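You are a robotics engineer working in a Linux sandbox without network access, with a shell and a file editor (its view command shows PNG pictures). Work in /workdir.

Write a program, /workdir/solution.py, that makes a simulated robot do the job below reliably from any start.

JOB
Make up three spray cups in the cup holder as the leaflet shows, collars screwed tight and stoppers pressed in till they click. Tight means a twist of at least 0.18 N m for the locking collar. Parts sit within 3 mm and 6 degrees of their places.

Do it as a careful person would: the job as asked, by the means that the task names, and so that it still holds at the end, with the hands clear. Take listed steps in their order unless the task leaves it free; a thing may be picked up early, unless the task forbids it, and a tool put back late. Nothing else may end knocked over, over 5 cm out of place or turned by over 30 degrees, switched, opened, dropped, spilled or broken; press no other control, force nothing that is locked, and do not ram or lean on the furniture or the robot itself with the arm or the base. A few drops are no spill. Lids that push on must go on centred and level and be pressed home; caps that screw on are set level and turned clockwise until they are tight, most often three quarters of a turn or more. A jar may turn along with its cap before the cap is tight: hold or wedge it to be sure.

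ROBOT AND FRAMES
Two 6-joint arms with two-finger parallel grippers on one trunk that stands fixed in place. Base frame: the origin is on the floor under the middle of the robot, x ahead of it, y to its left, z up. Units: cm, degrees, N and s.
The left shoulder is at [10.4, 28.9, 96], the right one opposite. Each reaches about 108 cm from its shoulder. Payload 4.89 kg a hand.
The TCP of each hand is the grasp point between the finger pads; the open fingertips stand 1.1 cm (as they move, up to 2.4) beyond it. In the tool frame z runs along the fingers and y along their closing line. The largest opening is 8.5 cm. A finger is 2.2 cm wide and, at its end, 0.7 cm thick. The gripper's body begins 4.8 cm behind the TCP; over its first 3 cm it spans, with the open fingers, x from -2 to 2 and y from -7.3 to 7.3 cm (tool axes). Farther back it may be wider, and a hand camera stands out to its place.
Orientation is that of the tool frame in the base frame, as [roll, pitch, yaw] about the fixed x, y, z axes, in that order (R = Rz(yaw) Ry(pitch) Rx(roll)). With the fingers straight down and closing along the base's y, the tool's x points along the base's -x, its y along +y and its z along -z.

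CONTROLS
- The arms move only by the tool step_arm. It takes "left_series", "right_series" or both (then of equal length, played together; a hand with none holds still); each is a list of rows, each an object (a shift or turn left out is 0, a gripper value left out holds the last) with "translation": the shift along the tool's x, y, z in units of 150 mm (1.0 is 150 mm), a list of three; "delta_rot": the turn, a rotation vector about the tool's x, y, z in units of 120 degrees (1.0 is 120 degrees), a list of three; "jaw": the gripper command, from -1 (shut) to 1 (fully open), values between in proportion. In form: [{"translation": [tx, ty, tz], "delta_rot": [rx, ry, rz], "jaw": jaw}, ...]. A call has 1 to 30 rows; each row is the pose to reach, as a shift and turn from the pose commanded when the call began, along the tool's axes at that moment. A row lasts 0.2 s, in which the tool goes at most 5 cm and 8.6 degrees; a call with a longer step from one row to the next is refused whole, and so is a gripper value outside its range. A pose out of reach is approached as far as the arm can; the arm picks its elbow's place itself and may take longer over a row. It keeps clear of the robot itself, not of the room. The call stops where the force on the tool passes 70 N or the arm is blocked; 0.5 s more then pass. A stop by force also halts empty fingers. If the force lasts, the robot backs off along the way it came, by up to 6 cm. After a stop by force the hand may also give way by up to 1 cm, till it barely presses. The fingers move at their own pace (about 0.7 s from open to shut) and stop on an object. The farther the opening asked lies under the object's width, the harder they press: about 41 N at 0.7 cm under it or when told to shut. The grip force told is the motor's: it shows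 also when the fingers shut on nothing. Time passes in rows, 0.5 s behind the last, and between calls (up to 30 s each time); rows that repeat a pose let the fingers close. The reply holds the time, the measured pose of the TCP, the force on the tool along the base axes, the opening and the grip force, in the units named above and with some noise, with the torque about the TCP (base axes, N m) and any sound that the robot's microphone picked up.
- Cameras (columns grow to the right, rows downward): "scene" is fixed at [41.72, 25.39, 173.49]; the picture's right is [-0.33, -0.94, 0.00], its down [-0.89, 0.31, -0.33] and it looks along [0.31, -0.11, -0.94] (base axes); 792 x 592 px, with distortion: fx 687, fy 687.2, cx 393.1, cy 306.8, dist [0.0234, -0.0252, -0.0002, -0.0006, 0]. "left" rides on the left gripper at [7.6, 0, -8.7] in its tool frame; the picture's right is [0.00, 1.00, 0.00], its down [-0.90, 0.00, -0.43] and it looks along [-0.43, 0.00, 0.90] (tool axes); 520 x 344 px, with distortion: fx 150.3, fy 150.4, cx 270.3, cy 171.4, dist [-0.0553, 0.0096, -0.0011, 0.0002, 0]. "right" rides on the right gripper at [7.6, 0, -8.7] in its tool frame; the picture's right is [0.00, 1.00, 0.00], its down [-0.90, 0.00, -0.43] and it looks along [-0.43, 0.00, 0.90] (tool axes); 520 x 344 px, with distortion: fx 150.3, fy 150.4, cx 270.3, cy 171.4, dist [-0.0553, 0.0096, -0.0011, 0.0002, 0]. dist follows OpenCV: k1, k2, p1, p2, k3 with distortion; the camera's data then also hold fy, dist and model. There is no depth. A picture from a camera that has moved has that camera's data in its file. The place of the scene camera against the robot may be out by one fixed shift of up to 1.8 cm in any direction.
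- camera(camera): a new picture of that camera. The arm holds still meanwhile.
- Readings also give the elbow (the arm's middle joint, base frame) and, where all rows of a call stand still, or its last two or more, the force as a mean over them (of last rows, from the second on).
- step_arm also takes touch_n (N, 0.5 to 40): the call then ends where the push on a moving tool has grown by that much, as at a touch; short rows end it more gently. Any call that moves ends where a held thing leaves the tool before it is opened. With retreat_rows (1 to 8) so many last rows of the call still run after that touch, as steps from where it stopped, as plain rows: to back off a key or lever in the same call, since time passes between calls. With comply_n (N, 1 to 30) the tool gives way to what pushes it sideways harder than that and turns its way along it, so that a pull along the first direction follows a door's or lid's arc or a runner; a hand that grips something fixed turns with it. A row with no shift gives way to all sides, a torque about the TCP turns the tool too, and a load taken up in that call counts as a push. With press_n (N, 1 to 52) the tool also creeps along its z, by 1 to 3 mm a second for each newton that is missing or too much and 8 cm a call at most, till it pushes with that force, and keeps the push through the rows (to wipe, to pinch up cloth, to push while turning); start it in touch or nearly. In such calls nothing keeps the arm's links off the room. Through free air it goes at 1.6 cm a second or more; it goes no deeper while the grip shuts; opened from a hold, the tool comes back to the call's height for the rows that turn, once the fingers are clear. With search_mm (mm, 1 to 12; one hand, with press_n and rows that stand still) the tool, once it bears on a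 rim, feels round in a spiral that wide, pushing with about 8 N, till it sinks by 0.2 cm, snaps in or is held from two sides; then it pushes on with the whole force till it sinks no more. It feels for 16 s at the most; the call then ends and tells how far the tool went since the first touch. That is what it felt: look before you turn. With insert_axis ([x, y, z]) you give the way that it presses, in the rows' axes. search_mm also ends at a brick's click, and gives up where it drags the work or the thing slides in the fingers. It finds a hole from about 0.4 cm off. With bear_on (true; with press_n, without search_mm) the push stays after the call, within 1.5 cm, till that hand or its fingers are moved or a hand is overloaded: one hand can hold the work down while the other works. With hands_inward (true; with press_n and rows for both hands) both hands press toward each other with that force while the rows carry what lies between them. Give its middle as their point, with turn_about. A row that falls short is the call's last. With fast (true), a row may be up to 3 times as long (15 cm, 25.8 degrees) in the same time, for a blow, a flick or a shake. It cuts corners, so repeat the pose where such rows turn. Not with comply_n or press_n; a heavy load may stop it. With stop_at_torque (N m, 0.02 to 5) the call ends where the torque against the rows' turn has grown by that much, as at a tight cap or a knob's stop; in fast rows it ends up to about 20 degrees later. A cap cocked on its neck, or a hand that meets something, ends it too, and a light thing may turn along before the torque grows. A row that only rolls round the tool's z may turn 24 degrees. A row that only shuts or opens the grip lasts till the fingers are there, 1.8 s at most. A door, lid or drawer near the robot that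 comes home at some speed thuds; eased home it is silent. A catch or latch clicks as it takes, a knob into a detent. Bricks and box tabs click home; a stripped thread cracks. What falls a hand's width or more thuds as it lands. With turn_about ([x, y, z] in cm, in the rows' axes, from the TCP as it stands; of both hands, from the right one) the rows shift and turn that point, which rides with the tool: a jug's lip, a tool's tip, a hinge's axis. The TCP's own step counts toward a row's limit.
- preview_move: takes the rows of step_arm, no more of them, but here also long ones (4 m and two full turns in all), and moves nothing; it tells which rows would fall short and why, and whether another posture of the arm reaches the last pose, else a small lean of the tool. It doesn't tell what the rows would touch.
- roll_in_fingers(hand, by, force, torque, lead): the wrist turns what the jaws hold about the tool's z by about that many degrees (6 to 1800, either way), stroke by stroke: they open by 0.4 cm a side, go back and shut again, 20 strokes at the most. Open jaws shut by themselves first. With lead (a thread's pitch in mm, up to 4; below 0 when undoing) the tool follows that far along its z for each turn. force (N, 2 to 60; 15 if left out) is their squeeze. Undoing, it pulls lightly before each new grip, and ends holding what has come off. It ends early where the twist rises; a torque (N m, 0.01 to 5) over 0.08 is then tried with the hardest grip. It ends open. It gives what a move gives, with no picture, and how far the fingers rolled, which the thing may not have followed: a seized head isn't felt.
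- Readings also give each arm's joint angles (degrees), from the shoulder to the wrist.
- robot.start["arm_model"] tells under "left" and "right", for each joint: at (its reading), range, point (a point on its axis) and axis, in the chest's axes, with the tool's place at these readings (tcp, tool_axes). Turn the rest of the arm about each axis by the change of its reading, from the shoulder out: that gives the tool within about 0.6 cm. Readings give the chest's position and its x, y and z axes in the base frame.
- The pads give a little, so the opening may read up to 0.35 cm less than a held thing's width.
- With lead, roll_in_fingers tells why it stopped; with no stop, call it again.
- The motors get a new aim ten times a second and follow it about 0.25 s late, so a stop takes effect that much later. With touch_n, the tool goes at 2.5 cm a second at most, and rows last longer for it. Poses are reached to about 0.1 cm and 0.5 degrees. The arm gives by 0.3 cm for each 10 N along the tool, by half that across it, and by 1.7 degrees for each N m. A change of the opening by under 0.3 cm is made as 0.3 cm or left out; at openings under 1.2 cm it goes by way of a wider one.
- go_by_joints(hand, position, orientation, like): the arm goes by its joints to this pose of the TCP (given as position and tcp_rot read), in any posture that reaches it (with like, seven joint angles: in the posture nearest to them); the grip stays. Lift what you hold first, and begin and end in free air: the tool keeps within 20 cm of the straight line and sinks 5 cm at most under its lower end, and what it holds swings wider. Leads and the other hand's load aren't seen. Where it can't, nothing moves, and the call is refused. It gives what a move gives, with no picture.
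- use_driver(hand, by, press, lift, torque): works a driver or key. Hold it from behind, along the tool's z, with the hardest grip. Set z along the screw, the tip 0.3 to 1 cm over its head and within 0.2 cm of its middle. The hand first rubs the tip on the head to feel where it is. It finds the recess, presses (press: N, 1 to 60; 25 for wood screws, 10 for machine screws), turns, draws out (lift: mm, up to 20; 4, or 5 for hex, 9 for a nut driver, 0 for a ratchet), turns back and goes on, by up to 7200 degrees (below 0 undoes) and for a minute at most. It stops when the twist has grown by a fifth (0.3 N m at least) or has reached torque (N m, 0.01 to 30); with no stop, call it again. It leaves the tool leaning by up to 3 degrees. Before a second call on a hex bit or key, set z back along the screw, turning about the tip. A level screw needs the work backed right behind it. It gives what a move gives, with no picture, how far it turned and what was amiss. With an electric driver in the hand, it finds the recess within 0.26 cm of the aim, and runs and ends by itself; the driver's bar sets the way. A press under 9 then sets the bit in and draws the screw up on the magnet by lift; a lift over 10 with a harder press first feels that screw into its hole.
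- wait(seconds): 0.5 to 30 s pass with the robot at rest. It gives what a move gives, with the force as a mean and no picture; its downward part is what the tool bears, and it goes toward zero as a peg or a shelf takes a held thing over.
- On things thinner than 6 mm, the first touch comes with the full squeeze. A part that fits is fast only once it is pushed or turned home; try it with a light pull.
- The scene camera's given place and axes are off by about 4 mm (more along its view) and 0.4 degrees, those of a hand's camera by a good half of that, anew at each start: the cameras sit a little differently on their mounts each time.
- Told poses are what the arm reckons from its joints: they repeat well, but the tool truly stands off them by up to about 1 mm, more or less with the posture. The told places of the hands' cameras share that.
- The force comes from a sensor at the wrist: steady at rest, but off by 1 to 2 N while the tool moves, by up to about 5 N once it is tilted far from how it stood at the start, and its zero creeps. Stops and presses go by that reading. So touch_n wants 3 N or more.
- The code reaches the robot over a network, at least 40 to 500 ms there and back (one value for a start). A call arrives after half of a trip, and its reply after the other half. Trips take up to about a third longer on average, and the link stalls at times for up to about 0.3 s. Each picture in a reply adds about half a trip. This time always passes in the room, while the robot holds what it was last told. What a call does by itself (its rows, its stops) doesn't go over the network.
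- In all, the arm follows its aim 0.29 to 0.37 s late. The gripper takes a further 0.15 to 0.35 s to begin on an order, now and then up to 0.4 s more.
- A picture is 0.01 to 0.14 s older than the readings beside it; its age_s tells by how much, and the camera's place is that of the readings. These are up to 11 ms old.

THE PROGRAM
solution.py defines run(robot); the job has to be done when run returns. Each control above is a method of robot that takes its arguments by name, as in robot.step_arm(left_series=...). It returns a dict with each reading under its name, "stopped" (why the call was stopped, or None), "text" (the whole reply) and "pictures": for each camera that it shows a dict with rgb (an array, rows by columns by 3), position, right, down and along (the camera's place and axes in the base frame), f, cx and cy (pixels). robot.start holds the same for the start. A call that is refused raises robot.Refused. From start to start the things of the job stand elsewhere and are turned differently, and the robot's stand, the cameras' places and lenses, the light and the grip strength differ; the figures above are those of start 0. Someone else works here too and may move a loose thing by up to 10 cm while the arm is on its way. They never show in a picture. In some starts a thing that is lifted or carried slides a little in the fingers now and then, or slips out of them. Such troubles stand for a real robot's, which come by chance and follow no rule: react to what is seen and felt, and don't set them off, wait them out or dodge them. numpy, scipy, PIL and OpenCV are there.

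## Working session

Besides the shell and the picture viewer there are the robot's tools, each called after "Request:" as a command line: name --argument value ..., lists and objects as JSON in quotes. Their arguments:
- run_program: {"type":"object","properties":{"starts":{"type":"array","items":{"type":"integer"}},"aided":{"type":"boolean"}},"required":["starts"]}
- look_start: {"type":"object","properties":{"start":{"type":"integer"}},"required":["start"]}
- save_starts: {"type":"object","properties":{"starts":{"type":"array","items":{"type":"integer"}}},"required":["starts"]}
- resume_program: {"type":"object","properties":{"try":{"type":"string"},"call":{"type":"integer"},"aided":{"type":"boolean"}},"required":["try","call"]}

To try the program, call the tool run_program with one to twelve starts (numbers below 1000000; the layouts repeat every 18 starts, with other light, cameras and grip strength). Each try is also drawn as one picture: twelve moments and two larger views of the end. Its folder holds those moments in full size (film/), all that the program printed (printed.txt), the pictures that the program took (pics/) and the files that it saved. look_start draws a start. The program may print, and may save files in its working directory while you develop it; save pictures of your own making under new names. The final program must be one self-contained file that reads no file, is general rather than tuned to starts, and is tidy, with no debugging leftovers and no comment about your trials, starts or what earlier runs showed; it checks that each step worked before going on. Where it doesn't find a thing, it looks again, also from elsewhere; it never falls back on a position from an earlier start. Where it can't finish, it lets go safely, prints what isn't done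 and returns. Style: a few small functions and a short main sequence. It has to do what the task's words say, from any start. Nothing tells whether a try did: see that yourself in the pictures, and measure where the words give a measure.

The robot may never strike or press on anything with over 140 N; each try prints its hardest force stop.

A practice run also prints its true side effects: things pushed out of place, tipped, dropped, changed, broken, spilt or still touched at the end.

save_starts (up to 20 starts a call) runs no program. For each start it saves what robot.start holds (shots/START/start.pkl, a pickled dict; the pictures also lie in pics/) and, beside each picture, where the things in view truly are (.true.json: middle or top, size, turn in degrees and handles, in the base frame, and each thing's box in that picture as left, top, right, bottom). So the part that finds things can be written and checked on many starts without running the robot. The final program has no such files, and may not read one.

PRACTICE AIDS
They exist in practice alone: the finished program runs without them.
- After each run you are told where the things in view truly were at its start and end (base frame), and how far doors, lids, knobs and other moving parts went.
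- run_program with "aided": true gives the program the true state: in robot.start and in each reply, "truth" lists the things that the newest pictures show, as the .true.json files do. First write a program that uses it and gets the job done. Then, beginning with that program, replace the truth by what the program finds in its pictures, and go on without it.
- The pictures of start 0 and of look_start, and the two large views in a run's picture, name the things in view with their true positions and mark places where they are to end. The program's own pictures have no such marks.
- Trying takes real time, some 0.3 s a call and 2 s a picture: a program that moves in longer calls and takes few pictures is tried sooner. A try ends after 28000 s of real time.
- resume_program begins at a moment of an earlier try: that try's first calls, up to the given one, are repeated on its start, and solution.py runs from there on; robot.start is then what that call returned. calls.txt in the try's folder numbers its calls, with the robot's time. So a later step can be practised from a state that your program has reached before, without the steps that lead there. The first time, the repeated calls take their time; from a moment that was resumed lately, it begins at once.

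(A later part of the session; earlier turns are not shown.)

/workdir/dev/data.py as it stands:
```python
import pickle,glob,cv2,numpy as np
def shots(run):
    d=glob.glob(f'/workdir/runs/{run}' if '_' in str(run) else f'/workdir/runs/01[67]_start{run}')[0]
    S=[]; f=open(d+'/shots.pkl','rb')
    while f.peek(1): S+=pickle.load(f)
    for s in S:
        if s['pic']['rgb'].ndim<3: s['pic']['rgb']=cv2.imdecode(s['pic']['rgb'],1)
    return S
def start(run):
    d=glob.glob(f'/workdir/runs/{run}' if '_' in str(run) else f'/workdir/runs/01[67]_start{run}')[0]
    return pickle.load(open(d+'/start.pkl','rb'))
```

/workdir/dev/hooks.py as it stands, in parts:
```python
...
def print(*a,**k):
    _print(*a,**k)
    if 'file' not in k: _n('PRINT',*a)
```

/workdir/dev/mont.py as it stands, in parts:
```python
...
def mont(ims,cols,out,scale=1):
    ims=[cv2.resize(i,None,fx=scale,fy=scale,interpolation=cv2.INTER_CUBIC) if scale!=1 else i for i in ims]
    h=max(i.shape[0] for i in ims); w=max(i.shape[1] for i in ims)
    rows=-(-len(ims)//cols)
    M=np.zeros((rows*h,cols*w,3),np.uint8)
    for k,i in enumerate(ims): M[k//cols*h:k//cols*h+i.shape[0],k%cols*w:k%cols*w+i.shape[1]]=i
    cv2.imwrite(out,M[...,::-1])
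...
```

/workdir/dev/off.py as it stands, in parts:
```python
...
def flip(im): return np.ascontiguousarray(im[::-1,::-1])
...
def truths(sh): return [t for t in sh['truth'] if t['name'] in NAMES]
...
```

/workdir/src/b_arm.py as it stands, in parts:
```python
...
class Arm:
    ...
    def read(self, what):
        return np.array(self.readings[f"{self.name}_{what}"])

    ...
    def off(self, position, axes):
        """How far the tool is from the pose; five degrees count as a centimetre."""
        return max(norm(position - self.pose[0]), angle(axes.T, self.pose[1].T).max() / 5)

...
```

Request:
run_program --starts '[51,52,53,56,58,59,60,61,62,65,66,67]' --aided true

```text
start 51: the program ran to its end; ended at 854 s after 494 calls; force stops 0; side effects: none; picture: runs/020_start51/film.png
truly, at the start (base frame, cm): outer cup middle [62.3, 35.5, 78.8], turned 86.0 degrees; cup liner middle [74.4, 37.6, 78.6], turned 127.0 degrees; strainer lid middle [62.7, -20.7, 77.0], turned -90.0 degrees; outer cup middle [65.6, 26.6, 78.8], turned -94.0 degrees; cup liner middle [74.0, 26.0, 78.6], turned -94.0 degrees; strainer lid middle [62.7, -29.5, 77.0], turned -90.0 degrees; outer cup middle [65.0, 18.6, 78.8], turned -94.0 degrees; cup liner middle [72.2, 17.8, 78.6], turned -169.0 degrees; strainer lid middle [63.8, -40.3, 77.0], turned 8.0 degrees; locking collar middle [71.3, -20.7, 76.0], turned -90.0 degrees; spout stopper middle [78.3, -20.7, 76.4], turned -90.0 degrees; locking collar middle [71.3, -29.5, 76.0], turned -90.0 degrees; spout stopper middle [78.3, -29.5, 76.4], turned -90.0 degrees; locking collar middle [71.3, -38.3, 76.0], turned -90.0 degrees; spout stopper middle [80.4, -37.9, 76.1], turned -4.0 degrees;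 lid board middle [69.9, -29.5, 75.0], turned -90.0 degrees
truly, at the end (base frame, cm): outer cup middle [72.9, -9.7, 78.6], turned -39.0 degrees; cup liner middle [73.0, -9.7, 78.9], turned -35.0 degrees; strainer lid middle [73.0, -9.7, 83.4], turned 166.0 degrees; outer cup middle [73.0, -1.0, 78.6], turned 50.0 degrees; cup liner middle [73.0, -0.9, 78.9], turned 73.0 degrees; strainer lid middle [73.0, 7.8, 83.4], turned 175.0 degrees; outer cup middle [73.0, 7.7, 78.6], turned 130.0 degrees; cup liner middle [73.0, 7.7, 78.9], turned 34.0 degrees; strainer lid middle [73.0, -1.0, 83.4], turned -89.0 degrees; locking collar middle [73.0, 7.7, 82.2], turned 152.0 degrees; spout stopper middle [73.0, -1.0, 85.6], turned -82.0 degrees; locking collar middle [72.9, -9.7, 82.2], turned -153.0 degrees; spout stopper middle [73.0, 7.8, 85.6], turned -64.0 degrees; locking collar middle [73.0, -1.0, 82.2], turned -118.0 degrees; spout stopper middle [73.0, -9.7, 85.6], turned -26.0 degrees; lid board middle [69.9, -29.5, 75.0], turned -90.0 degrees

start 52: the program ran to its end; ended at 1391 s after 753 calls; force stops 0; side effects: none; picture: runs/020_start52/film.png
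truly, at the start (base frame, cm): outer cup middle [69.2, 40.6, 78.8], turned -94.0 degrees; cup liner middle [77.6, 40.0, 78.6], turned -94.0 degrees; strainer lid middle [67.7, -15.7, 77.0], turned -90.0 degrees; outer cup middle [68.6, 32.6, 78.8], turned -94.0 degrees; cup liner middle [65.6, 17.7, 77.4], turned 78.0 degrees; strainer lid middle [67.7, -24.5, 77.0], turned -90.0 degrees; outer cup middle [68.1, 24.5, 78.8], turned -94.0 degrees; cup liner middle [79.5, 21.8, 78.6], turned 107.0 degrees; strainer lid middle [65.0, -35.0, 77.0], turned 154.0 degrees; locking collar middle [76.3, -15.7, 76.0], turned -90.0 degrees; spout stopper middle [83.3, -15.7, 76.4], turned -90.0 degrees; locking collar middle [76.3, -24.5, 76.0], turned -90.0 degrees; spout stopper middle [81.8, -23.2, 76.1], turned 86.0 degrees; locking collar middle [76.3, -33.3, 76.0], turned -90.0 degrees; spout stopper middle [83.3, -33.3, 76.4], turned -90.0 degrees; lid board middle [74.9, -24.5, 75.0], turned -90.0 degrees
truly, at the end (base frame, cm): outer cup middle [78.0, 12.8, 78.6], turned 124.0 degrees; cup liner middle [78.0, 3.9, 78.9], turned 97.0 degrees; strainer lid middle [78.0, 3.9, 83.4], turned 155.0 degrees; outer cup middle [77.9, -4.8, 78.6], turned 121.0 degrees; cup liner middle [77.9, -4.8, 78.9], turned -1.0 degrees; strainer lid middle [78.0, 12.8, 83.4], turned -173.0 degrees; outer cup middle [78.0, 4.0, 78.6], turned 38.0 degrees; cup liner middle [78.0, 12.8, 78.9], turned -41.0 degrees; strainer lid middle [77.9, -4.9, 83.4], turned 78.0 degrees; locking collar middle [78.0, 4.0, 82.2], turned 166.0 degrees; spout stopper middle [78.0, 12.8, 85.6], turned -75.0 degrees; locking collar middle [77.9, -4.8, 82.2], turned 176.0 degrees; spout stopper middle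 [82.1, -23.3, 76.1], turned 30.0 degrees; locking collar middle [78.0, 12.8, 82.2], turned 154.0 degrees; spout stopper middle [78.0, 3.9, 85.6], turned -64.0 degrees; cup board middle [72.8, 32.2, 74.6], turned -94.0 degrees
cup 2: stopped in row 5 (left hand): the held thing left the tool; the commanded pose is now the measured one
stopper 1: the stopper is not in the fingers as it should be
stopper 1: the stopper is not in the fingers as it should be
stopper 1: the stopper is not in the fingers as it should be
stopper 1: the stopper is not in the fingers as it should be
stopper 1: the stopper is not in the fingers as it should be
stopper 1: the stopper is not in the fingers as it should be
stopper 1: the stopper is not in the fingers as it should be
stopper 1: the stopper is not in the fingers as it should be
Not finished: stopper 1 could not be put in place

start 53: the program ran to its end; ended at 980 s after 496 calls; force stops 0; side effects: none; picture: runs/020_start53/film.png
truly, at the start (base frame, cm): outer cup middle [73.3, 41.9, 78.8], turned -10.0 degrees; cup liner middle [84.6, 41.0, 78.6], turned 85.0 degrees; strainer lid middle [72.6, -15.6, 77.0], turned -92.0 degrees; outer cup middle [81.7, 31.3, 78.8], turned -173.0 degrees; cup liner middle [89.4, 32.9, 77.4], turned 162.0 degrees; strainer lid middle [71.5, -25.1, 77.0], turned -33.0 degrees; outer cup middle [72.5, 23.4, 78.8], turned 82.0 degrees; cup liner middle [72.4, 31.5, 78.6], turned -5.0 degrees; strainer lid middle [72.1, -33.1, 77.0], turned -92.0 degrees; locking collar middle [81.2, -15.8, 76.0], turned -92.0 degrees; spout stopper middle [88.2, -16.0, 76.4], turned -92.0 degrees; locking collar middle [81.0, -24.6, 76.0], turned -92.0 degrees; spout stopper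 middle [88.0, -24.8, 76.4], turned -92.0 degrees; locking collar middle [80.7, -33.4, 76.0], turned -92.0 degrees; spout stopper middle [87.8, -39.8, 74.9], turned -144.0 degrees; cup board middle [78.9, 32.0, 74.6], turned -90.0 degrees
truly, at the end (base frame, cm): outer cup middle [83.0, 4.0, 78.6], turned -158.0 degrees; cup liner middle [83.0, 4.0, 78.9], turned -86.0 degrees; strainer lid middle [83.0, 12.8, 83.4], turned 160.0 degrees; outer cup middle [83.0, -4.8, 78.6], turned 33.0 degrees; cup liner middle [83.0, 12.8, 78.9], turned -11.0 degrees; strainer lid middle [83.0, -4.9, 83.4], turned -143.0 degrees; outer cup middle [83.0, 12.8, 78.6], turned -12.0 degrees; cup liner middle [83.0, -4.9, 78.9], turned -176.0 degrees; strainer lid middle [82.9, 4.0, 83.4], turned 165.0 degrees; locking collar middle [83.0, -4.8, 82.2], turned 173.0 degrees; spout stopper middle [82.9, 4.0, 85.6], turned -83.0 degrees; locking collar middle [83.0, 4.0, 82.2], turned 162.0 degrees; spout stopper middle [83.0, 12.8, 85.6], turned -59.0 degrees; locking collar middle [83.0, 12.8, 82.2], turned 149.0 degrees; spout stopper middle [83.0, -4.9, 85.6], turned 12.0 degrees; cup board middle [78.9, 32.0, 74.6], turned -90.0 degrees

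start 56: the program ran to its end; ended at 941 s after 509 calls; force stops 0; side effects: none; picture: runs/020_start56/film.png
truly, at the start (base frame, cm): outer cup middle [52.9, 41.7, 76.3], turned 92.0 degrees; cup liner middle [71.9, 42.1, 78.6], turned 91.0 degrees; strainer lid middle [57.7, -15.7, 77.0], turned -90.0 degrees; outer cup middle [61.8, 30.5, 78.8], turned -88.0 degrees; cup liner middle [72.4, 31.3, 78.6], turned -173.0 degrees; strainer lid middle [58.4, -26.3, 77.0], turned -146.0 degrees; outer cup middle [59.5, 21.7, 78.8], turned 126.0 degrees; cup liner middle [71.2, 24.5, 78.6], turned 95.0 degrees; strainer lid middle [56.3, -36.4, 77.0], turned -122.0 degrees; locking collar middle [66.3, -15.7, 76.0], turned -90.0 degrees; spout stopper middle [73.3, -15.7, 76.4], turned -90.0 degrees; locking collar middle [66.3, -24.5, 76.0], turned -90.0 degrees; spout stopper middle [73.3, -24.5, 76.4], turned -90.0 degrees; locking collar middle [66.3, -33.3, 76.0], turned -90.0 degrees; spout stopper middle [74.2, -39.4, 74.9], turned -175.0 degrees; cup holder middle [67.9, 4.0, 75.7], turned -90.0 degrees
truly, at the end (base frame, cm): outer cup middle [68.0, 12.8, 78.6], turned -26.0 degrees; cup liner middle [68.0, -4.7, 78.9], turned -85.0 degrees; strainer lid middle [68.0, 4.1, 83.4], turned 157.0 degrees; outer cup middle [67.9, -4.7, 78.6], turned 115.0 degrees; cup liner middle [68.0, 4.1, 78.9], turned -18.0 degrees; strainer lid middle [68.0, 12.8, 83.4], turned 123.0 degrees; outer cup middle [67.9, 4.1, 78.6], turned -2.0 degrees; cup liner middle [68.0, 12.9, 78.9], turned -66.0 degrees; strainer lid middle [68.0, -4.7, 83.4], turned 150.0 degrees; locking collar middle [67.9, 4.1, 82.2], turned 165.0 degrees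; spout stopper middle [68.0, 4.1, 85.6], turned -80.0 degrees; locking collar middle [67.9, -4.7, 82.2], turned -172.0 degrees; spout stopper middle [68.0, 12.8, 85.6], turned -55.0 degrees; locking collar middle [68.0, 12.8, 82.2], turned -127.0 degrees; spout stopper middle [68.0, -4.7, 85.6], turned 72.0 degrees; lid board middle [64.9, -24.5, 75.0], turned -90.0 degrees

start 58: the program ran to its end; ended at 1068 s after 583 calls; force stops 0; side effects: none; picture: runs/020_start58/film.png
truly, at the start (base frame, cm): outer cup middle [69.5, 37.7, 78.8], turned -150.0 degrees; cup liner middle [82.5, 35.9, 76.1], turned -80.0 degrees; strainer lid middle [62.9, -18.8, 77.0], turned 167.0 degrees; outer cup middle [64.7, 27.0, 78.8], turned -90.0 degrees; cup liner middle [76.6, 27.5, 78.6], turned -69.0 degrees; strainer lid middle [62.7, -29.5, 77.0], turned -90.0 degrees; outer cup middle [63.4, 9.5, 76.3], turned -11.0 degrees; cup liner middle [75.4, 17.4, 78.6], turned -146.0 degrees; strainer lid middle [60.4, -43.3, 76.5], turned -76.0 degrees; locking collar middle [71.3, -20.7, 76.0], turned -90.0 degrees; spout stopper middle [78.3, -20.7, 76.4], turned -90.0 degrees; locking collar middle [72.4, -30.3, 76.0], turned 104.0 degrees; spout stopper middle [78.1, -27.0, 76.1], turned 168.0 degrees; locking collar middle [74.5, -41.7, 76.0], turned -118.0 degrees; spout stopper middle [80.8, -38.6, 76.1], turned -102.0 degrees; lid board middle [69.9, -29.5, 75.0], turned -90.0 degrees
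truly, at the end (base frame, cm): outer cup middle [73.0, -0.9, 78.6], turned 17.0 degrees; cup liner middle [73.0, 7.8, 78.9], turned 63.0 degrees; strainer lid middle [73.0, -0.8, 83.4], turned 17.0 degrees; outer cup middle [72.9, -9.7, 78.6], turned 123.0 degrees; cup liner middle [72.9, -9.7, 78.9], turned 125.0 degrees; strainer lid middle [73.0, 7.8, 83.4], turned 169.0 degrees; outer cup middle [73.0, 7.8, 78.6], turned -141.0 degrees; cup liner middle [73.0, -0.9, 78.9], turned 51.0 degrees; strainer lid middle [72.9, -9.8, 83.4], turned -100.0 degrees; locking collar middle [72.9, -9.7, 82.2], turned 165.0 degrees; spout stopper middle [73.0, 7.8, 85.6], turned -62.0 degrees; locking collar middle [73.0, 7.8, 82.2], turned 22.0 degrees; spout stopper middle [73.0, -0.8, 85.6], turned -171.0 degrees; locking collar middle [73.0, -0.9, 82.2], turned 165.0 degrees; spout stopper middle [72.9, -9.8, 85.6], turned 97.0 degrees; cup board middle [68.9, 27.0, 74.6], turned -90.0 degrees
lid 2: the part slipped out

start 59: the program ran to its end; ended at 1037 s after 518 calls; force stops 0; side effects: none; picture: runs/020_start59/film.png
truly, at the start (base frame, cm): outer cup middle [54.7, 35.1, 78.8], turned -90.0 degrees; cup liner middle [65.4, 34.8, 78.6], turned -36.0 degrees; strainer lid middle [52.7, -20.7, 77.0], turned -90.0 degrees; outer cup middle [54.7, 27.0, 78.8], turned -90.0 degrees; cup liner middle [73.7, 25.9, 76.1], turned -101.0 degrees; strainer lid middle [54.0, -29.9, 77.0], turned -74.0 degrees; outer cup middle [54.6, 16.6, 78.8], turned -179.0 degrees; cup liner middle [61.5, 16.2, 78.6], turned 170.0 degrees; strainer lid middle [51.5, -41.8, 77.0], turned -87.0 degrees; locking collar middle [62.2, -18.5, 76.0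], turned 171.0 degrees; spout stopper middle [66.8, -25.0, 76.1], turned -46.0 degrees; locking collar middle [61.3, -29.5, 76.0], turned -90.0 degrees; spout stopper middle [68.3, -29.5, 76.4], turned -90.0 degrees; locking collar middle [60.8, -41.3, 76.0], turned 35.0 degrees; spout stopper middle [73.5, -41.2, 74.9], turned 111.0 degrees; cup board middle [58.9, 27.0, 74.6], turned -90.0 degrees
truly, at the end (base frame, cm): outer cup middle [63.0, 7.7, 78.6], turned 76.0 degrees; cup liner middle [63.0, -9.8, 78.9], turned 163.0 degrees; strainer lid middle [63.0, -9.8, 83.4], turned 156.0 degrees; outer cup middle [62.9, -1.0, 78.6], turned 152.0 degrees; cup liner middle [63.0, 7.7, 78.9], turned 53.0 degrees; strainer lid middle [63.0, 7.7, 83.4], turned -162.0 degrees; outer cup middle [63.0, -9.8, 78.6], turned 41.0 degrees; cup liner middle [63.0, -1.0, 78.9], turned 37.0 degrees; strainer lid middle [63.0, -1.0, 83.4], turned -168.0 degrees; locking collar middle [63.0, -9.8, 82.2], turned 68.0 degrees; spout stopper middle [63.0, -1.0, 85.6], turned 167.0 degrees; locking collar middle [62.9, -1.0, 82.2], turned -152.0 degrees; spout stopper middle [63.0, 7.7, 85.6], turned -62.0 degrees; locking collar middle [63.0, 7.7, 82.2], turned -3.0 degrees; spout stopper middle [63.0, -9.8, 85.6], turned -82.0 degrees; cup board middle [58.9, 27.0, 74.6], turned -90.0 degrees

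start 60: the program ran to its end; ended at 829 s after 509 calls; force stops 0; side effects: none; picture: runs/020_start60/film.png
truly, at the start (base frame, cm): outer cup middle [70.6, 48.5, 76.3], turned 0.0 degrees; cup liner middle [78.1, 40.1, 78.6], turned -90.0 degrees; strainer lid middle [67.8, -17.1, 77.0], turned -87.0 degrees; outer cup middle [73.6, 31.1, 78.8], turned 2.0 degrees; cup liner middle [81.5, 31.9, 78.6], turned -96.0 degrees; strainer lid middle [68.2, -25.9, 77.0], turned -87.0 degrees; outer cup middle [66.1, 29.4, 78.8], turned 91.0 degrees; cup liner middle [85.9, 24.4, 76.1], turned -90.0 degrees; strainer lid middle [63.5, -35.8, 76.5], turned 14.0 degrees; locking collar middle [76.4, -16.7, 76.0], turned -87.0 degrees; spout stopper middle [81.9, -13.8, 76.1], turned 127.0 degrees; locking collar middle [76.8, -25.5, 76.0], turned -87.0 degrees; spout stopper middle [82.3, -21.3, 76.1], turned -79.0 degrees; locking collar middle [77.2, -34.3, 76.0], turned -87.0 degrees; spout stopper middle [88.1, -38.2, 74.9], turned -67.0 degrees; cup board middle [73.9, 32.0, 74.6], turned -90.0 degrees
truly, at the end (base frame, cm): outer cup middle [67.1, 4.4, 76.4], turned 45.0 degrees; cup liner middle [78.1, 40.1, 78.6], turned -90.0 degrees; strainer lid middle [67.8, -17.1, 77.0], turned -87.0 degrees; outer cup middle [69.7, 1.8, 76.3], turned -133.0 degrees; cup liner middle [81.5, 31.9, 78.6], turned -96.0 degrees; strainer lid middle [68.2, -25.9, 77.0], turned -87.0 degrees; outer cup middle [78.0, -4.8, 78.6], turned 69.0 degrees; cup liner middle [85.9, 24.4, 76.1], turned -90.0 degrees; strainer lid middle [63.5, -35.8, 76.5], turned 14.0 degrees; locking collar middle [76.4, -16.7, 76.0], turned -87.0 degrees; spout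 stopper middle [81.9, -13.8, 76.1], turned 127.0 degrees; locking collar middle [76.8, -25.5, 76.0], turned -87.0 degrees; spout stopper middle [82.3, -21.3, 76.1], turned -79.0 degrees; locking collar middle [77.2, -34.3, 76.0], turned -87.0 degrees; spout stopper middle [88.1, -38.2, 74.9], turned -67.0 degrees; cup board middle [73.9, 32.0, 74.6], turned -90.0 degrees
cup 2: stopped in row 2 (left hand): the held thing left the tool; the commanded pose is now the measured one
cup 2: stopped in row 4 (left hand): the held thing left the tool; the commanded pose is now the measured one
cup 2: stopped in row 2 (left hand): the held thing left the tool; the commanded pose is now the measured one
cup 2: the top of the stack is not as it should be
cup 2: the top of the stack is not as it should be
cup 2: the top of the stack is not as it should be
cup 2: the cup does not go in
cup 2: the cup does not go in
Not finished: cup 2 could not be put in place

start 61: the program ran to its end; ended at 1446 s after 756 calls; force stops 0; side effects: none; picture: runs/020_start61/film.png
truly, at the start (base frame, cm): outer cup middle [69.6, 35.7, 78.8], turned 75.0 degrees; cup liner middle [78.7, 43.4, 76.1], turned -17.0 degrees; strainer lid middle [62.7, -20.7, 77.0], turned -90.0 degrees; outer cup middle [64.8, 27.3, 78.8], turned -131.0 degrees; cup liner middle [75.4, 26.4, 78.6], turned -99.0 degrees; strainer lid middle [63.6, -28.3, 77.0], turned 166.0 degrees; outer cup middle [63.3, 13.6, 77.6], turned 137.0 degrees; cup liner middle [74.2, 18.4, 78.6], turned -99.0 degrees; strainer lid middle [62.7, -38.3, 77.0], turned -90.0 degrees; locking collar middle [71.3, -20.7, 76.0], turned -90.0 degrees; spout stopper middle [76.5, -23.9, 76.1], turned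 128.0 degrees; locking collar middle [71.3, -29.5, 76.0], turned -90.0 degrees; spout stopper middle [78.3, -31.8, 76.1], turned 19.0 degrees; locking collar middle [71.3, -38.3, 76.0], turned -90.0 degrees; spout stopper middle [82.4, -37.2, 74.9], turned -14.0 degrees; cup board middle [71.2, 27.0, 74.6], turned -99.0 degrees
truly, at the end (base frame, cm): outer cup middle [73.0, -1.0, 78.6], turned -109.0 degrees; cup liner middle [72.9, 7.7, 78.9], turned 54.0 degrees; strainer lid middle [73.0, -1.0, 83.4], turned 161.0 degrees; outer cup middle [73.0, 7.7, 78.6], turned 41.0 degrees; cup liner middle [73.0, -9.9, 78.9], turned 54.0 degrees; strainer lid middle [73.0, -9.9, 83.4], turned 56.0 degrees; outer cup middle [73.0, -9.9, 78.6], turned 6.0 degrees; cup liner middle [73.0, -1.1, 78.9], turned 117.0 degrees; strainer lid middle [72.9, 7.7, 83.4], turned -166.0 degrees; locking collar middle [73.0, -9.9, 82.2], turned -92.0 degrees; spout stopper middle [72.9, 7.7, 85.6], turned -64.0 degrees; locking collar middle [73.0, -1.0, 82.2], turned 162.0 degrees; spout stopper middle [73.0, -1.0, 85.6], turned 170.0 degrees; locking collar middle [73.0, 7.7, 82.2], turned -129.0 degrees; spout stopper middle [73.0, -9.9, 85.6], turned 142.0 degrees; lid board middle [69.9, -29.5, 75.0], turned -90.0 degrees
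cup 2: stopped in row 11 (left hand): the held thing left the tool; the commanded pose is now the measured one
cup 3: no way to bring a cup to the holder
stopper 3: the stopper is not in the fingers as it should be
stopper 3: the stopper is not in the fingers as it should be

start 62: the program ran to its end; ended at 1117 s after 543 calls; force stops 0; side effects: none; picture: runs/020_start62/film.png
truly, at the start (base frame, cm): outer cup middle [64.7, 40.1, 78.8], turned -90.0 degrees; cup liner middle [81.1, 41.3, 76.1], turned -97.0 degrees; strainer lid middle [62.7, -15.7, 77.0], turned -90.0 degrees; outer cup middle [64.7, 32.0, 78.8], turned -90.0 degrees; cup liner middle [82.2, 31.4, 76.1], turned 116.0 degrees; strainer lid middle [62.9, -25.5, 77.0], turned 96.0 degrees; outer cup middle [63.7, 16.6, 77.6], turned 162.0 degrees; cup liner middle [73.1, 23.9, 78.6], turned -90.0 degrees; strainer lid middle [60.2, -38.4, 76.4], turned -77.0 degrees; locking collar middle [71.3, -15.7, 76.0], turned -90.0 degrees; spout stopper middle [77.6, -20.1, 76.1], turned -51.0 degrees; locking collar middle [71.3, -24.5, 76.0], turned -90.0 degrees; spout stopper middle [78.3, -24.5, 76.4], turned -90.0 degrees; locking collar middle [72.2, -36.5, 76.0], turned -176.0 degrees; spout stopper middle [78.3, -33.3, 76.4], turned -90.0 degrees; lid board middle [69.9, -24.5, 75.0], turned -90.0 degrees
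truly, at the end (base frame, cm): outer cup middle [73.0, 4.0, 78.6], turned 17.0 degrees; cup liner middle [73.0, 4.0, 78.9], turned 171.0 degrees; strainer lid middle [73.0, 4.0, 83.4], turned 165.0 degrees; outer cup middle [73.0, 12.7, 78.6], turned 89.0 degrees; cup liner middle [73.0, 12.7, 78.9], turned -95.0 degrees; strainer lid middle [73.0, 12.6, 83.4], turned 3.0 degrees; outer cup middle [73.0, -4.9, 78.6], turned 22.0 degrees; cup liner middle [73.0, -4.8, 78.9], turned 101.0 degrees; strainer lid middle [73.0, -4.8, 83.4], turned -90.0 degrees; locking collar middle [73.0, -4.9, 82.2], turned -173.0 degrees; spout stopper middle [73.0, -4.8, 85.6], turned -157.0 degrees; locking collar middle [73.0, 4.0, 82.2], turned 165.0 degrees; spout stopper middle [73.0, 4.0, 85.6], turned -67.0 degrees; locking collar middle [73.0, 12.7, 82.2], turned 98.0 degrees; spout stopper middle [73.0, 12.6, 85.6], turned -51.0 degrees; cup board middle [68.9, 32.0, 74.6], turned -90.0 degrees

start 65: the program ran to its end; ended at 783 s after 476 calls; force stops 0; side effects: none; picture: runs/020_start65/film.png
truly, at the start (base frame, cm): outer cup middle [60.8, 38.9, 78.8], turned -154.0 degrees; cup liner middle [68.7, 36.7, 78.6], turned 162.0 degrees; strainer lid middle [62.7, -20.7, 77.0], turned -90.0 degrees; outer cup middle [65.4, 22.9, 78.8], turned -64.0 degrees; cup liner middle [76.9, 26.2, 78.6], turned 73.0 degrees; strainer lid middle [62.7, -29.5, 77.0], turned -90.0 degrees; outer cup middle [64.0, 12.7, 77.6], turned 89.0 degrees; cup liner middle [82.1, 20.3, 76.1], turned 98.0 degrees; strainer lid middle [62.7, -38.3, 77.0], turned -90.0 degrees; locking collar middle [72.2, -19.4, 76.0], turned -4.0 degrees; spout stopper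 middle [78.3, -20.7, 76.4], turned -90.0 degrees; locking collar middle [71.3, -29.5, 76.0], turned -90.0 degrees; spout stopper middle [77.0, -31.5, 76.1], turned -163.0 degrees; locking collar middle [70.8, -39.4, 76.0], turned 1.0 degrees; spout stopper middle [76.6, -39.7, 76.1], turned -175.0 degrees; lid board middle [69.9, -29.5, 75.0], turned -90.0 degrees
truly, at the end (base frame, cm): outer cup middle [72.9, -1.0, 78.6], turned 134.0 degrees; cup liner middle [72.9, -1.0, 78.9], turned 125.0 degrees; strainer lid middle [62.7, -20.7, 77.0], turned -90.0 degrees; outer cup middle [72.9, 7.9, 78.6], turned -117.0 degrees; cup liner middle [73.0, -9.9, 78.9], turned 39.0 degrees; strainer lid middle [62.7, -29.5, 77.0], turned -90.0 degrees; outer cup middle [72.9, -9.9, 78.6], turned 68.0 degrees; cup liner middle [73.0, 7.9, 78.9], turned -26.0 degrees; strainer lid middle [62.7, -38.3, 77.0], turned -90.0 degrees; locking collar middle [72.2, -19.4, 76.0], turned -4.0 degrees; spout stopper middle [78.3, -20.7, 76.4], turned -90.0 degrees; locking collar middle [71.3, -29.5, 76.0], turned -90.0 degrees; spout stopper middle [77.0, -31.5, 76.1], turned -163.0 degrees; locking collar middle [70.8, -39.4, 76.0], turned 1.0 degrees; spout stopper middle [76.6, -39.7, 76.1], turned -175.0 degrees; cup board middle [68.9, 27.0, 74.6], turned -90.0 degrees
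liner 3: the part slipped out
liner 3: no way to bring a liner to the holder
liner 3: no way to bring a liner to the holder
liner 3: no way to bring a liner to the holder
liner 3: no way to bring a liner to the holder
liner 3: no way to bring a liner to the holder
liner 3: no way to bring a liner to the holder
liner 3: no way to bring a liner to the holder
Not finished: liner 3 could not be put in place

start 66: the program ran to its end; ended at 1176 s after 602 calls; force stops 0; side effects: none; picture: runs/020_start66/film.png
truly, at the start (base frame, cm): outer cup middle [70.0, 49.0, 76.3], turned 10.0 degrees; cup liner middle [82.0, 43.5, 78.6], turned 5.0 degrees; strainer lid middle [72.8, -18.8, 77.0], turned 14.0 degrees; outer cup middle [71.7, 32.8, 78.8], turned -99.0 degrees; cup liner middle [93.4, 31.4, 76.1], turned -86.0 degrees; strainer lid middle [72.1, -26.9, 77.0], turned -173.0 degrees; outer cup middle [70.8, 23.9, 78.8], turned -61.0 degrees; cup liner middle [86.6, 23.3, 78.6], turned -179.0 degrees; strainer lid middle [70.5, -38.4, 76.5], turned 40.0 degrees; locking collar middle [81.3, -15.7, 76.0], turned -90.0 degrees; spout stopper middle [88.3, -15.7, 76.4], turned -90.0 degrees; locking collar middle [81.3, -24.5, 76.0], turned -90.0 degrees; spout stopper middle [88.3, -24.5, 76.4], turned -90.0 degrees; locking collar middle [80.2, -36.8, 76.0], turned 75.0 degrees; spout stopper middle [93.5, -15.1, 74.9], turned 80.0 degrees; lid board middle [79.9, -24.5, 75.0], turned -90.0 degrees
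truly, at the end (base frame, cm): outer cup middle [82.9, 12.7, 78.6], turned 106.0 degrees; cup liner middle [82.9, -4.8, 78.9], turned -165.0 degrees; strainer lid middle [82.9, 12.8, 83.4], turned -73.0 degrees; outer cup middle [82.9, 3.9, 78.6], turned 77.0 degrees; cup liner middle [82.9, 12.8, 78.9], turned 61.0 degrees; strainer lid middle [82.9, 4.0, 83.4], turned 70.0 degrees; outer cup middle [82.9, -4.7, 78.6], turned 113.0 degrees; cup liner middle [82.9, 3.9, 78.9], turned 6.0 degrees; strainer lid middle [82.8, -4.8, 83.4], turned 24.0 degrees; locking collar middle [82.9, -4.7, 82.2], turned -179.0 degrees; spout stopper middle [82.9, 12.8, 85.6], turned -68.0 degrees; locking collar middle [82.9, 3.9, 82.2], turned 155.0 degrees; spout stopper middle [82.9, 4.0, 85.6], turned -71.0 degrees; locking collar middle [82.9, 12.7, 82.2], turned 10.0 degrees; spout stopper middle [82.8, -4.8, 85.6], turned 125.0 degrees; cup board middle [78.9, 32.0, 74.6], turned -90.0 degrees
lid 1: the part slipped out

start 67: the program ran to its end; ended at 1196 s after 582 calls; force stops 0; side effects: none; picture: runs/020_start67/film.png
truly, at the start (base frame, cm): outer cup middle [59.6, 43.9, 76.3], turned 4.0 degrees; cup liner middle [72.1, 34.1, 78.6], turned 153.0 degrees; strainer lid middle [57.7, -20.7, 77.0], turned -90.0 degrees; outer cup middle [58.7, 26.9, 78.8], turned 163.0 degrees; cup liner middle [70.5, 26.8, 78.6], turned 173.0 degrees; strainer lid middle [59.5, -28.9, 77.0], turned -90.0 degrees; outer cup middle [56.5, 19.5, 78.8], turned -79.0 degrees; cup liner middle [75.6, 18.3, 77.3], turned 98.0 degrees; strainer lid middle [58.1, -40.4, 77.0], turned -160.0 degrees; locking collar middle [67.5, -19.6, 76.0], turned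 16.0 degrees; spout stopper middle [73.3, -20.7, 76.4], turned -90.0 degrees; locking collar middle [66.3, -29.5, 76.0], turned -90.0 degrees; spout stopper middle [73.3, -29.5, 76.4], turned -90.0 degrees; locking collar middle [66.6, -41.2, 76.0], turned -62.0 degrees; spout stopper middle [77.7, -32.6, 74.9], turned -21.0 degrees; lid board middle [64.9, -29.5, 75.0], turned -90.0 degrees
truly, at the end (base frame, cm): outer cup middle [67.9, 7.9, 78.6], turned 65.0 degrees; cup liner middle [67.9, -9.7, 78.9], turned -49.0 degrees; strainer lid middle [68.0, -0.9, 83.4], turned 156.0 degrees; outer cup middle [67.9, -9.7, 78.6], turned -45.0 degrees; cup liner middle [68.0, -0.9, 78.9], turned 19.0 degrees; strainer lid middle [67.9, 7.9, 83.4], turned 175.0 degrees; outer cup middle [68.0, -1.0, 78.6], turned 106.0 degrees; cup liner middle [67.9, 7.9, 78.9], turned -39.0 degrees; strainer lid middle [67.9, -9.7, 83.4], turned 110.0 degrees; locking collar middle [67.9, -9.7, 82.2], turned -98.0 degrees; spout stopper middle [68.0, -0.9, 85.6], turned -72.0 degrees; locking collar middle [67.9, 7.9, 82.2], turned -172.0 degrees; spout stopper middle [67.9, 7.9, 85.6], turned -59.0 degrees; locking collar middle [68.0, -1.0, 82.2], turned -121.0 degrees; spout stopper middle [67.9, -9.7, 85.6], turned -40.0 degrees; cup board middle [63.9, 27.0, 74.6], turned -90.0 degrees
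collar 3: the collar is not in the fingers as it should be
```

```bash
cd /workdir && grep '^#' runs/020_start60/log.txt | cut -c1-175 | sed -n '8,75p'; grep -h 'END MB' runs/020*/log.txt | tr '\n' ' '
```

```text
# t109 c70 sight left 0 1 [0.05 0.04] 0.18 err [-0.05 -0.05  0.  ] tilt 0/0
# t113 c73 sight left 1 0 [ 0.02 -0.04] 0.97 [77.91  3.91 77.25]
# t113 c73 PLAN cup [73.62 31.04 78.88] 0 left lean 0 h 6 tw 0 cost 0.2 | tilt 0 roll 4 -> [77.93  3.87 78.6 ] tilt 0 roll 42 
# t118 c76 approach True 0.70 err [ 0.03 -0.06  0.07] tilt 0/0
# t126 c80 picked 0.0 18.3
# t128 c81 PRINT cup 2: stopped in row 2 (left hand): the held thing left the tool; the commanded pose is now the measured one
# t150 c100 FOUND cup:2 liner:3 lid:3 collar:3 stopper:3 sock 4 minmatch 0.5
# t164 c104 sight left 1 0 [ 0.   -0.03] 1.01 [77.91  3.91 77.25]
# t164 c104 PLAN cup [73.64 31.06 78.91] 0 left lean 0 h 6 tw 180 cost 0.2 | tilt 0 roll -2 -> [77.91  3.88 78.6 ] tilt 0 roll 42 
# t168 c107 approach True 0.65 err [ 0.05 -0.04  0.08] tilt 0/0
# t177 c111 picked 0.0 18.2
# t180 c113 PRINT cup 2: stopped in row 4 (left hand): the held thing left the tool; the commanded pose is now the measured one
# t202 c132 FOUND cup:2 liner:3 lid:3 collar:3 stopper:3 sock 3 minmatch 0.51
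# t218 c136 sight left 1 0 [-0.01  0.  ] 0.97 [77.91  3.91 77.25]
# t218 c136 PLAN cup [68.68 26.79 77.51] 87 left lean 30 h 6.2 tw 180 cost 3.7 | tilt 57 roll 5 -> [77.9   3.91 78.6 ] tilt 30 roll -78 
# t228 c143 approach True 0.79 err [-0.03 -0.01 -0.08] tilt 87/88
# t237 c147 picked -0.09 17.8
# t244 c150 PRINT cup 2: stopped in row 2 (left hand): the held thing left the tool; the commanded pose is now the measured one
# t272 c171 FOUND cup:1 liner:3 lid:3 collar:3 stopper:3 sock 4 minmatch 0.5
# t304 c193 FOUND cup:1 liner:3 lid:3 collar:3 stopper:3 sock 3 minmatch 0.53
# t304 c193 PLAN cup [70.67 48.49 76.26] 87 left lean 105 h 4.5 tw 180 cost 5.7 | tilt 18 roll 102 -> [67.4   3.9  76.33] tilt 18 roll 21 STAGE
# t326 c201 approach True 0.80 err [ 0.07 -0.03 -0.04] tilt 87/87
# t334 c205 picked -0.01 23.3
# t340 c209 load err [ 0.13 -0.28  0.01] tilt 88/84
# t344 c210 lowered short -0.15 F [-1.1  0.5  3.9] 
# t358 c219 PRINT cup 2: the top of the stack is not as it should be
# t390 c241 FOUND cup:1 liner:3 lid:3 collar:3 stopper:3 sock 3 minmatch 0.53
# t422 c263 FOUND cup:1 liner:3 lid:3 collar:3 stopper:3 sock 5 minmatch 0.52
# t440 c267 PRINT cup 2: the top of the stack is not as it should be
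# t465 c287 FOUND cup:1 liner:3 lid:3 collar:3 stopper:3 sock 3 minmatch 0.51
# t496 c309 FOUND cup:1 liner:3 lid:3 collar:3 stopper:3 sock 3 minmatch 0.5
# t514 c313 PRINT cup 2: the top of the stack is not as it should be
# t540 c333 FOUND cup:1 liner:3 lid:3 collar:3 stopper:3 sock 3 minmatch 0.5
# t572 c355 FOUND cup:1 liner:3 lid:3 collar:3 stopper:3 sock 5 minmatch 0.51
# t589 c359 sight left 1 0 [ 0.02 -0.02] 0.3 [77.91  3.91 77.25]
# t589 c359 PLAN cup [67.24  4.18 76.25] 87 left lean 30 h 6.2 tw 0 cost 4.1 | tilt 57 roll -159 -> [77.93  3.89 78.6 ] tilt 30 roll 22 
# t604 c367 approach True 0.78 err [-0.02 -0.02 -0.05] tilt 87/87
# t612 c371 picked -0.09 17.3
# t622 c377 load err [-0.05 -0.13 -0.3 ] tilt 0/1
# t624 c378 lowered short 3.52 F [ 1.4 -1.4 -2.3] BLOCKED
# t627 c381 load err [ 0.04 -0.15 -0.27] tilt 0/0
# t629 c382 lowered short 3.32 F [ 0.8 -1.4 -2.1] BLOCKED
# t632 c385 load err [ 0.08 -0.1  -0.24] tilt 0/0
# t634 c386 lowered short 3.33 F [ 0.5 -2.4 -1.5] BLOCKED
# t637 c389 load err [ 0.06 -0.12 -0.33] tilt 0/0
# t639 c390 lowered short 3.32 F [ 0.3 -1.2 -1.9] BLOCKED
# t641 c393 load err [-0.01 -0.08 -0.29] tilt 0/0
# t644 c394 lowered short 3.31 F [ 1.5 -1.3 -0.9] BLOCKED
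# t646 c397 load err [ 0.01 -0.08 -0.31] tilt 0/0
# t649 c398 lowered short 3.31 F [ 1.  -2.5 -1.4] BLOCKED
# t651 c401 load err [ 0.04 -0.12 -0.33] tilt 0/0
# t654 c402 lowered short 3.29 F [ 1.2 -1.2 -1.6] BLOCKED
# t656 c405 load err [ 0.08 -0.15 -0.35] tilt 1/2
# t658 c406 lowered short 3.33 F [ 0.9 -0.9 -0.5] BLOCKED
# t661 c409 load err [-0.04 -0.12 -0.31] tilt 0/1
# t663 c410 lowered short 3.36 F [ 1.  -2.7 -0.9] BLOCKED
# t665 c411 PRINT cup 2: the cup does not go in
# t674 c416 load err [ 0.1  -0.23 -0.05] tilt 87/86
# t678 c417 lowered short 0.12 F [ 1.6 -2.4 -3.8] 
# t710 c440 FOUND cup:2 liner:3 lid:3 collar:3 stopper:3 sock 3 minmatch 0.51
# t727 c444 sight right 1 0 [ 0.   -0.01] 0.96 [77.89  3.88 77.25]
# t727 c444 PLAN cup [67.17  4.37 76.41] 87 right lean 30 h 6.2 tw 0 cost 4.1 | tilt 57 roll -89 -> [77.89  3.87 78.6 ] tilt 30 roll 69 
# t744 c453 approach True 0.51 err [ 0.05 -0.06  0.06] tilt 88/87
# t752 c457 picked -0.09 17.1
# t762 c463 load err [-0.01  0.01 -0.09] tilt 0/0
# t764 c464 lowered short 3.54 F [ 0.7 -0.9 -0.6] BLOCKED
# t766 c467 load err [0.04 0.01 0.02] tilt 0/0
# t769 c468 lowered short 3.57 F [ 0.8  0.4 -1. ] BLOCKED
# END MB 195 # END MB 214 # END MB 195 # END MB 195 # END MB 195 # END MB 195 # END MB 231 # END MB 217 # END MB 196 # END MB 218 # END MB 197 # END MB 198 
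```

```bash
cd /workdir && for s in 52 58 60 61 65 66; do echo == $s; grep -B3 -E 'held thing left the tool; the $|held thing left the tool; [a-z ]*$' runs/020_start$s/log.txt | grep -v PRINT | cut -c1-190; done 2>&1 | head -60; grep -h -B4 'slipped out' runs/020_start{58,65,66}/log.txt | cut -c1-220
```

```text
== 52
80 t127.2 r112 L 3  [69.29, 40.55, 85.32] [179.9, -0.2, -171.6] F [-0.2, -0.6, -0.5] M [0.08, -0.02, -0.01] o 4.89 23.6
# t127 c80 picked -0.08 23.6
81 t128.5 r113 L 2  [69.31, 40.54, 91.43] [179.9, -0.1, -171.6] F [0.6, 0.1, -0.3] M [-0.01, 0.08, 0.01] o 4.89 23.6
82 t130.0 r114 L 9  [73.07, 24.1, 91.52] [179.9, -0.4, 155.9] F [0.2, -0.3, 0.9] M [0.04, 0.03, -0.01] o 4.24 0.1 stopped in row 5 (left hand): the held thing left the tool; the commanded po
== 58
== 60
79 t125.2 r116 L 1  [73.64, 30.99, 83.41] [-180.0, -0.4, 176.1] F [-0.2, 0.1, 1.5] M [0.0, -0.02, 0.01] o 4.97 17.7
80 t126.5 r118 L 3  [73.58, 30.98, 85.38] [-180.0, -0.4, 176.1] F [0.0, -0.1, -0.6] M [0.03, 0.01, -0.01] o 4.97 18.3
# t126 c80 picked 0.0 18.3
81 t127.7 r118 L 2  [73.57, 31.0, 91.41] [-180.0, -0.1, 176.1] F [0.2, 0.6, -0.3] M [-0.07, 0.03, 0.0] o 3.89 0.1 stopped in row 2 (left hand): the held thing left the tool; the commanded po
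--
111 t177.1 r159 L 3  [73.66, 31.03, 85.39] [179.8, -0.1, -175.7] F [-0.8, -0.9, -0.5] M [0.11, -0.11, -0.01] o 4.97 18.2
# t177 c111 picked 0.0 18.2
112 t178.3 r161 L 2  [73.64, 31.03, 91.41] [179.8, -0.1, -175.7] F [-0.1, 0.0, -0.7] M [0.01, 0.0, 0.0] o 4.97 17.2
113 t179.9 r162 L 9  [75.49, 19.52, 91.53] [179.7, -0.1, 156.7] F [0.1, 0.6, -0.4] M [-0.09, 0.03, 0.01] o 4.23 0.1 stopped in row 4 (left hand): the held thing left the tool; the commanded 
--
# t237 c147 picked -0.09 17.8
148 t238.4 r214 L 3  [64.26, 27.34, 92.98] [180.0, 56.7, 173.5] F [2.4, -3.2, -2.9] M [0.18, -0.08, 0.34] o 4.88 17.8
149 t242.4 r217 L 16  [78.27, 4.76, 93.13] [180.0, -30.4, -110.1] F [0.1, 0.4, -3.2] M [-0.24, 0.08, 0.03] o 4.88 17.9
150 t243.8 r218 L 2  [78.19, 4.75, 86.67] [-179.8, -30.4, -109.8] F [-0.1, -0.5, -1.4] M [-0.03, 0.03, 0.01] o 3.91 0.1 stopped in row 2 (left hand): the held thing left the tool; the comman
== 61
80 t129.0 r102 L 3  [64.91, 27.28, 85.3] [179.9, 0.0, -161.1] F [0.3, 1.3, 0.0] M [-0.19, 0.05, -0.01] o 4.92 26.0
# t129 c80 picked -0.05 26.0
81 t130.5 r103 L 2  [64.87, 27.3, 91.5] [179.9, -0.1, -161.1] F [0.5, 0.3, -0.2] M [-0.05, 0.08, 0.0] o 4.92 25.2
82 t133.7 r105 L 11  [72.37, 0.7, 91.58] [179.7, 0.2, 125.0] F [-0.7, 1.2, 1.1] M [-0.2, -0.08, 0.01] o 4.03 0.1 stopped in row 11 (left hand): the held thing left the tool; the commanded po
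== 65
192 t340.7 r276 L 1  [73.76, 8.47, 91.37] [179.5, -30.2, -139.8] F [-2.6, 0.0, 0.7] M [0.03, -0.32, 0.11] o 4.4 8.2
193 camera left shot 45
# t341 c193 load err [ 0.05 -0.03  0.11] tilt 0/0
194 t344.8 r280 L 30 {'touch_n': 4} [73.72, 8.54, 89.16] [179.6, -30.0, -139.9] F [-2.8, -0.2, 1.0] M [0.06, -0.37, 0.12] o 4.24 0.1 stopped in row 16 (left hand): the held thing left the to
== 66
275 t509.8 r415 R 1  [70.55, -42.24, 82.81] [-179.8, -32.2, 89.8] F [0.5, 1.5, 0.9] M [-0.23, 0.08, 0.04] o 2.59 0.0
276 t512.9 r417 R 11 {'touch_n': 6} [70.52, -40.14, 79.35] [179.9, -32.0, 89.6] F [0.1, 1.1, 1.5] M [-0.22, 0.04, 0.01] o 2.59 0.0
277 t514.3 r418 R 1  [70.52, -40.15, 79.36] [179.9, -32.0, 89.6] F [0.3, 1.4, 1.7] M [-0.29, 0.06, 0.03] o 1.73 34.1
278 t515.6 r419 R 3  [70.56, -40.1, 81.37] [179.9, -32.0, 89.6] F [0.2, 1.6, 1.2] M [-0.25, 0.05, 0.0] o 0.84 0.1 stopped in row 3 (right hand): the held thing left the tool; the commanded p
236 t418.2 r368 R 1  [63.01, -18.75, 80.26] [-180.0, 0.1, -170.4] F [0.1, 0.1, 0.3] M [-0.02, 0.03, 0.01] o 1.59 24.1
237 t419.6 r369 R 3  [63.01, -18.74, 82.27] [-180.0, 0.1, -170.4] F [0.1, -0.6, -0.2] M [0.07, 0.02, -0.01] o 1.59 24.0
# t420 c237 picked -0.08 24.0
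238 t420.8 r370 R 2  [62.97, -18.73, 88.48] [-180.0, 0.0, -170.4] F [0.0, -0.3, -0.6] M [0.04, 0.0, 0.0] o 1.59 0.3
# t421 c238 PRINT lid 2: the part slipped out
--
192 t340.7 r276 L 1  [73.76, 8.47, 91.37] [179.5, -30.2, -139.8] F [-2.6, 0.0, 0.7] M [0.03, -0.32, 0.11] o 4.4 8.2
193 camera left shot 45
# t341 c193 load err [ 0.05 -0.03  0.11] tilt 0/0
194 t344.8 r280 L 30 {'touch_n': 4} [73.72, 8.54, 89.16] [179.6, -30.0, -139.9] F [-2.8, -0.2, 1.0] M [0.06, -0.37, 0.12] o 4.24 0.1 stopped in row 16 (left hand): the held thing left the tool; the commanded pose is now 
# t345 c194 PRINT liner 3: the part slipped out
--
277 t514.3 r418 R 1  [70.52, -40.15, 79.36] [179.9, -32.0, 89.6] F [0.3, 1.4, 1.7] M [-0.29, 0.06, 0.03] o 1.73 34.1
278 t515.6 r419 R 3  [70.56, -40.1, 81.37] [179.9, -32.0, 89.6] F [0.2, 1.6, 1.2] M [-0.25, 0.05, 0.0] o 0.84 0.1 stopped in row 3 (right hand): the held thing left the tool; the commanded pose is now the measured one
# t516 c278 picked -0.83 0.1
279 t516.9 r420 R 2  [70.51, -40.07, 89.98] [179.9, -31.9, 89.6] F [0.2, 1.0, 0.7] M [-0.15, 0.05, 0.0] o 0.84 0.1
# t517 c279 PRINT lid 1: the part slipped out
```

```bash
cd /workdir && grep '^#' runs/020_start61/log.txt | cut -c1-175 | sed -n '13,36p'; python - <<'E'
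exec(open('/workdir/dev/off.py').read())
S=shots('020_start60'); L=[s for s in S if 150<s['n']<=171]
for t in truths(L[1]):
    if 'cup'==t['name'][-3:]: print(t)
ims=[flip(s['pic']['rgb']) for s in (L[0],L[3],L[4],L[7])]
L=[s for s in S if s['n'] in (219,359)]; ims+=[flip(s['pic']['rgb']) for s in L]
mont(ims,2,'pics/a.png',1.4)
E
```

```text
# t134 c82 PRINT cup 2: stopped in row 11 (left hand): the held thing left the tool; the commanded pose is now the measured one
# t159 c101 FOUND cup:1 liner:3 lid:3 collar:3 stopper:3 sock 3 minmatch 0.63
# t198 c123 FOUND cup:1 liner:3 lid:3 collar:3 stopper:3 sock 3 minmatch 0.67
# t214 c127 sight left 1 0 [ 0.   -0.07] 1.05 [72.93 -1.   77.25]
# t214 c127 PLAN cup [69.59 35.72 78.83] 0 left lean 0 h 6 tw 0 cost 0.2 | tilt 0 roll 9 -> [72.93 -1.07 78.6 ] tilt 0 roll 37 
# t220 c130 approach True 0.67 err [-0.01  0.01  0.04] tilt 0/0
# t228 c134 picked -0.05 25.8
# t236 c139 load err [0.02 0.02 0.13] tilt 0/0
# t243 c140 lowered short 0.08 F [0.1 0.4 2.7] 
# t251 c145 sight left 1 1 [ 0.05 -0.04] 0.26 err [0.08 0.06 0.  ] tilt 0/0
# t251 c145 PRINT cup 3: no way to bring a cup to the holder
# t281 c165 FOUND cup:1 liner:3 lid:3 collar:3 stopper:3 sock 3 minmatch 0.65
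# t297 c169 sight left 2 0 [-0.02 -0.05] 1.03 [72.93  7.8  77.25]
# t297 c169 PLAN cup [59.24  8.06 76.27] 87 left lean 30 h 6.2 tw 0 cost 4.0 | tilt 57 roll 124 -> [72.91  7.75 78.6 ] tilt 30 roll -7 
# t309 c177 approach True 0.70 err [0.04 0.04 0.03] tilt 87/87
# t318 c181 picked -0.05 25.5
# t326 c186 load err [-0.07 -0.02  0.05] tilt 0/2
# t333 c187 lowered short 0.09 F [-0.3 -0.5  1.1] 
# t340 c192 sight left 2 1 [ 0.11 -0.03] 0.27 err [ 0.04 -0.03  0.  ] tilt 0/0
# t344 c194 sight left 0 1 [-0.07 -0.01] 0.23 err [-0.04 -0.01  0.  ] tilt 0/0
# t344 c194 PLAN liner [75.38 26.42 78.63] 0 left lean 0 h 6 tw 180 cost 0.6 | tilt 0 roll -55 -> [72.86 -9.81 78.9 ] tilt 0 roll 11 
# t348 c197 approach True 0.88 err [-0.02  0.03  0.05] tilt 0/0
# t356 c201 picked -0.01 7.1
# t362 c205 load err [ 0.05 -0.1   0.09] tilt 0/0
{'name': 'outer cup', 'centre': [70.6, 48.5, 76.3], 'size': [5.0, 5.0, 7.2], 'yaw': 0.0, 'tilt': 87, 'foot_top_z': [73.2, 79.4]}
{'name': 'outer cup', 'centre': [77.9, 4.0, 78.6], 'size': [5.0, 5.0, 7.2], 'yaw': 81.0, 'tilt': 0, 'foot_top_z': [75.0, 82.2]}
{'name': 'outer cup', 'centre': [78.0, -4.8, 78.6], 'size': [5.0, 5.0, 7.2], 'yaw': 69.0, 'tilt': 0, 'foot_top_z': [75.0, 82.2]}
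```

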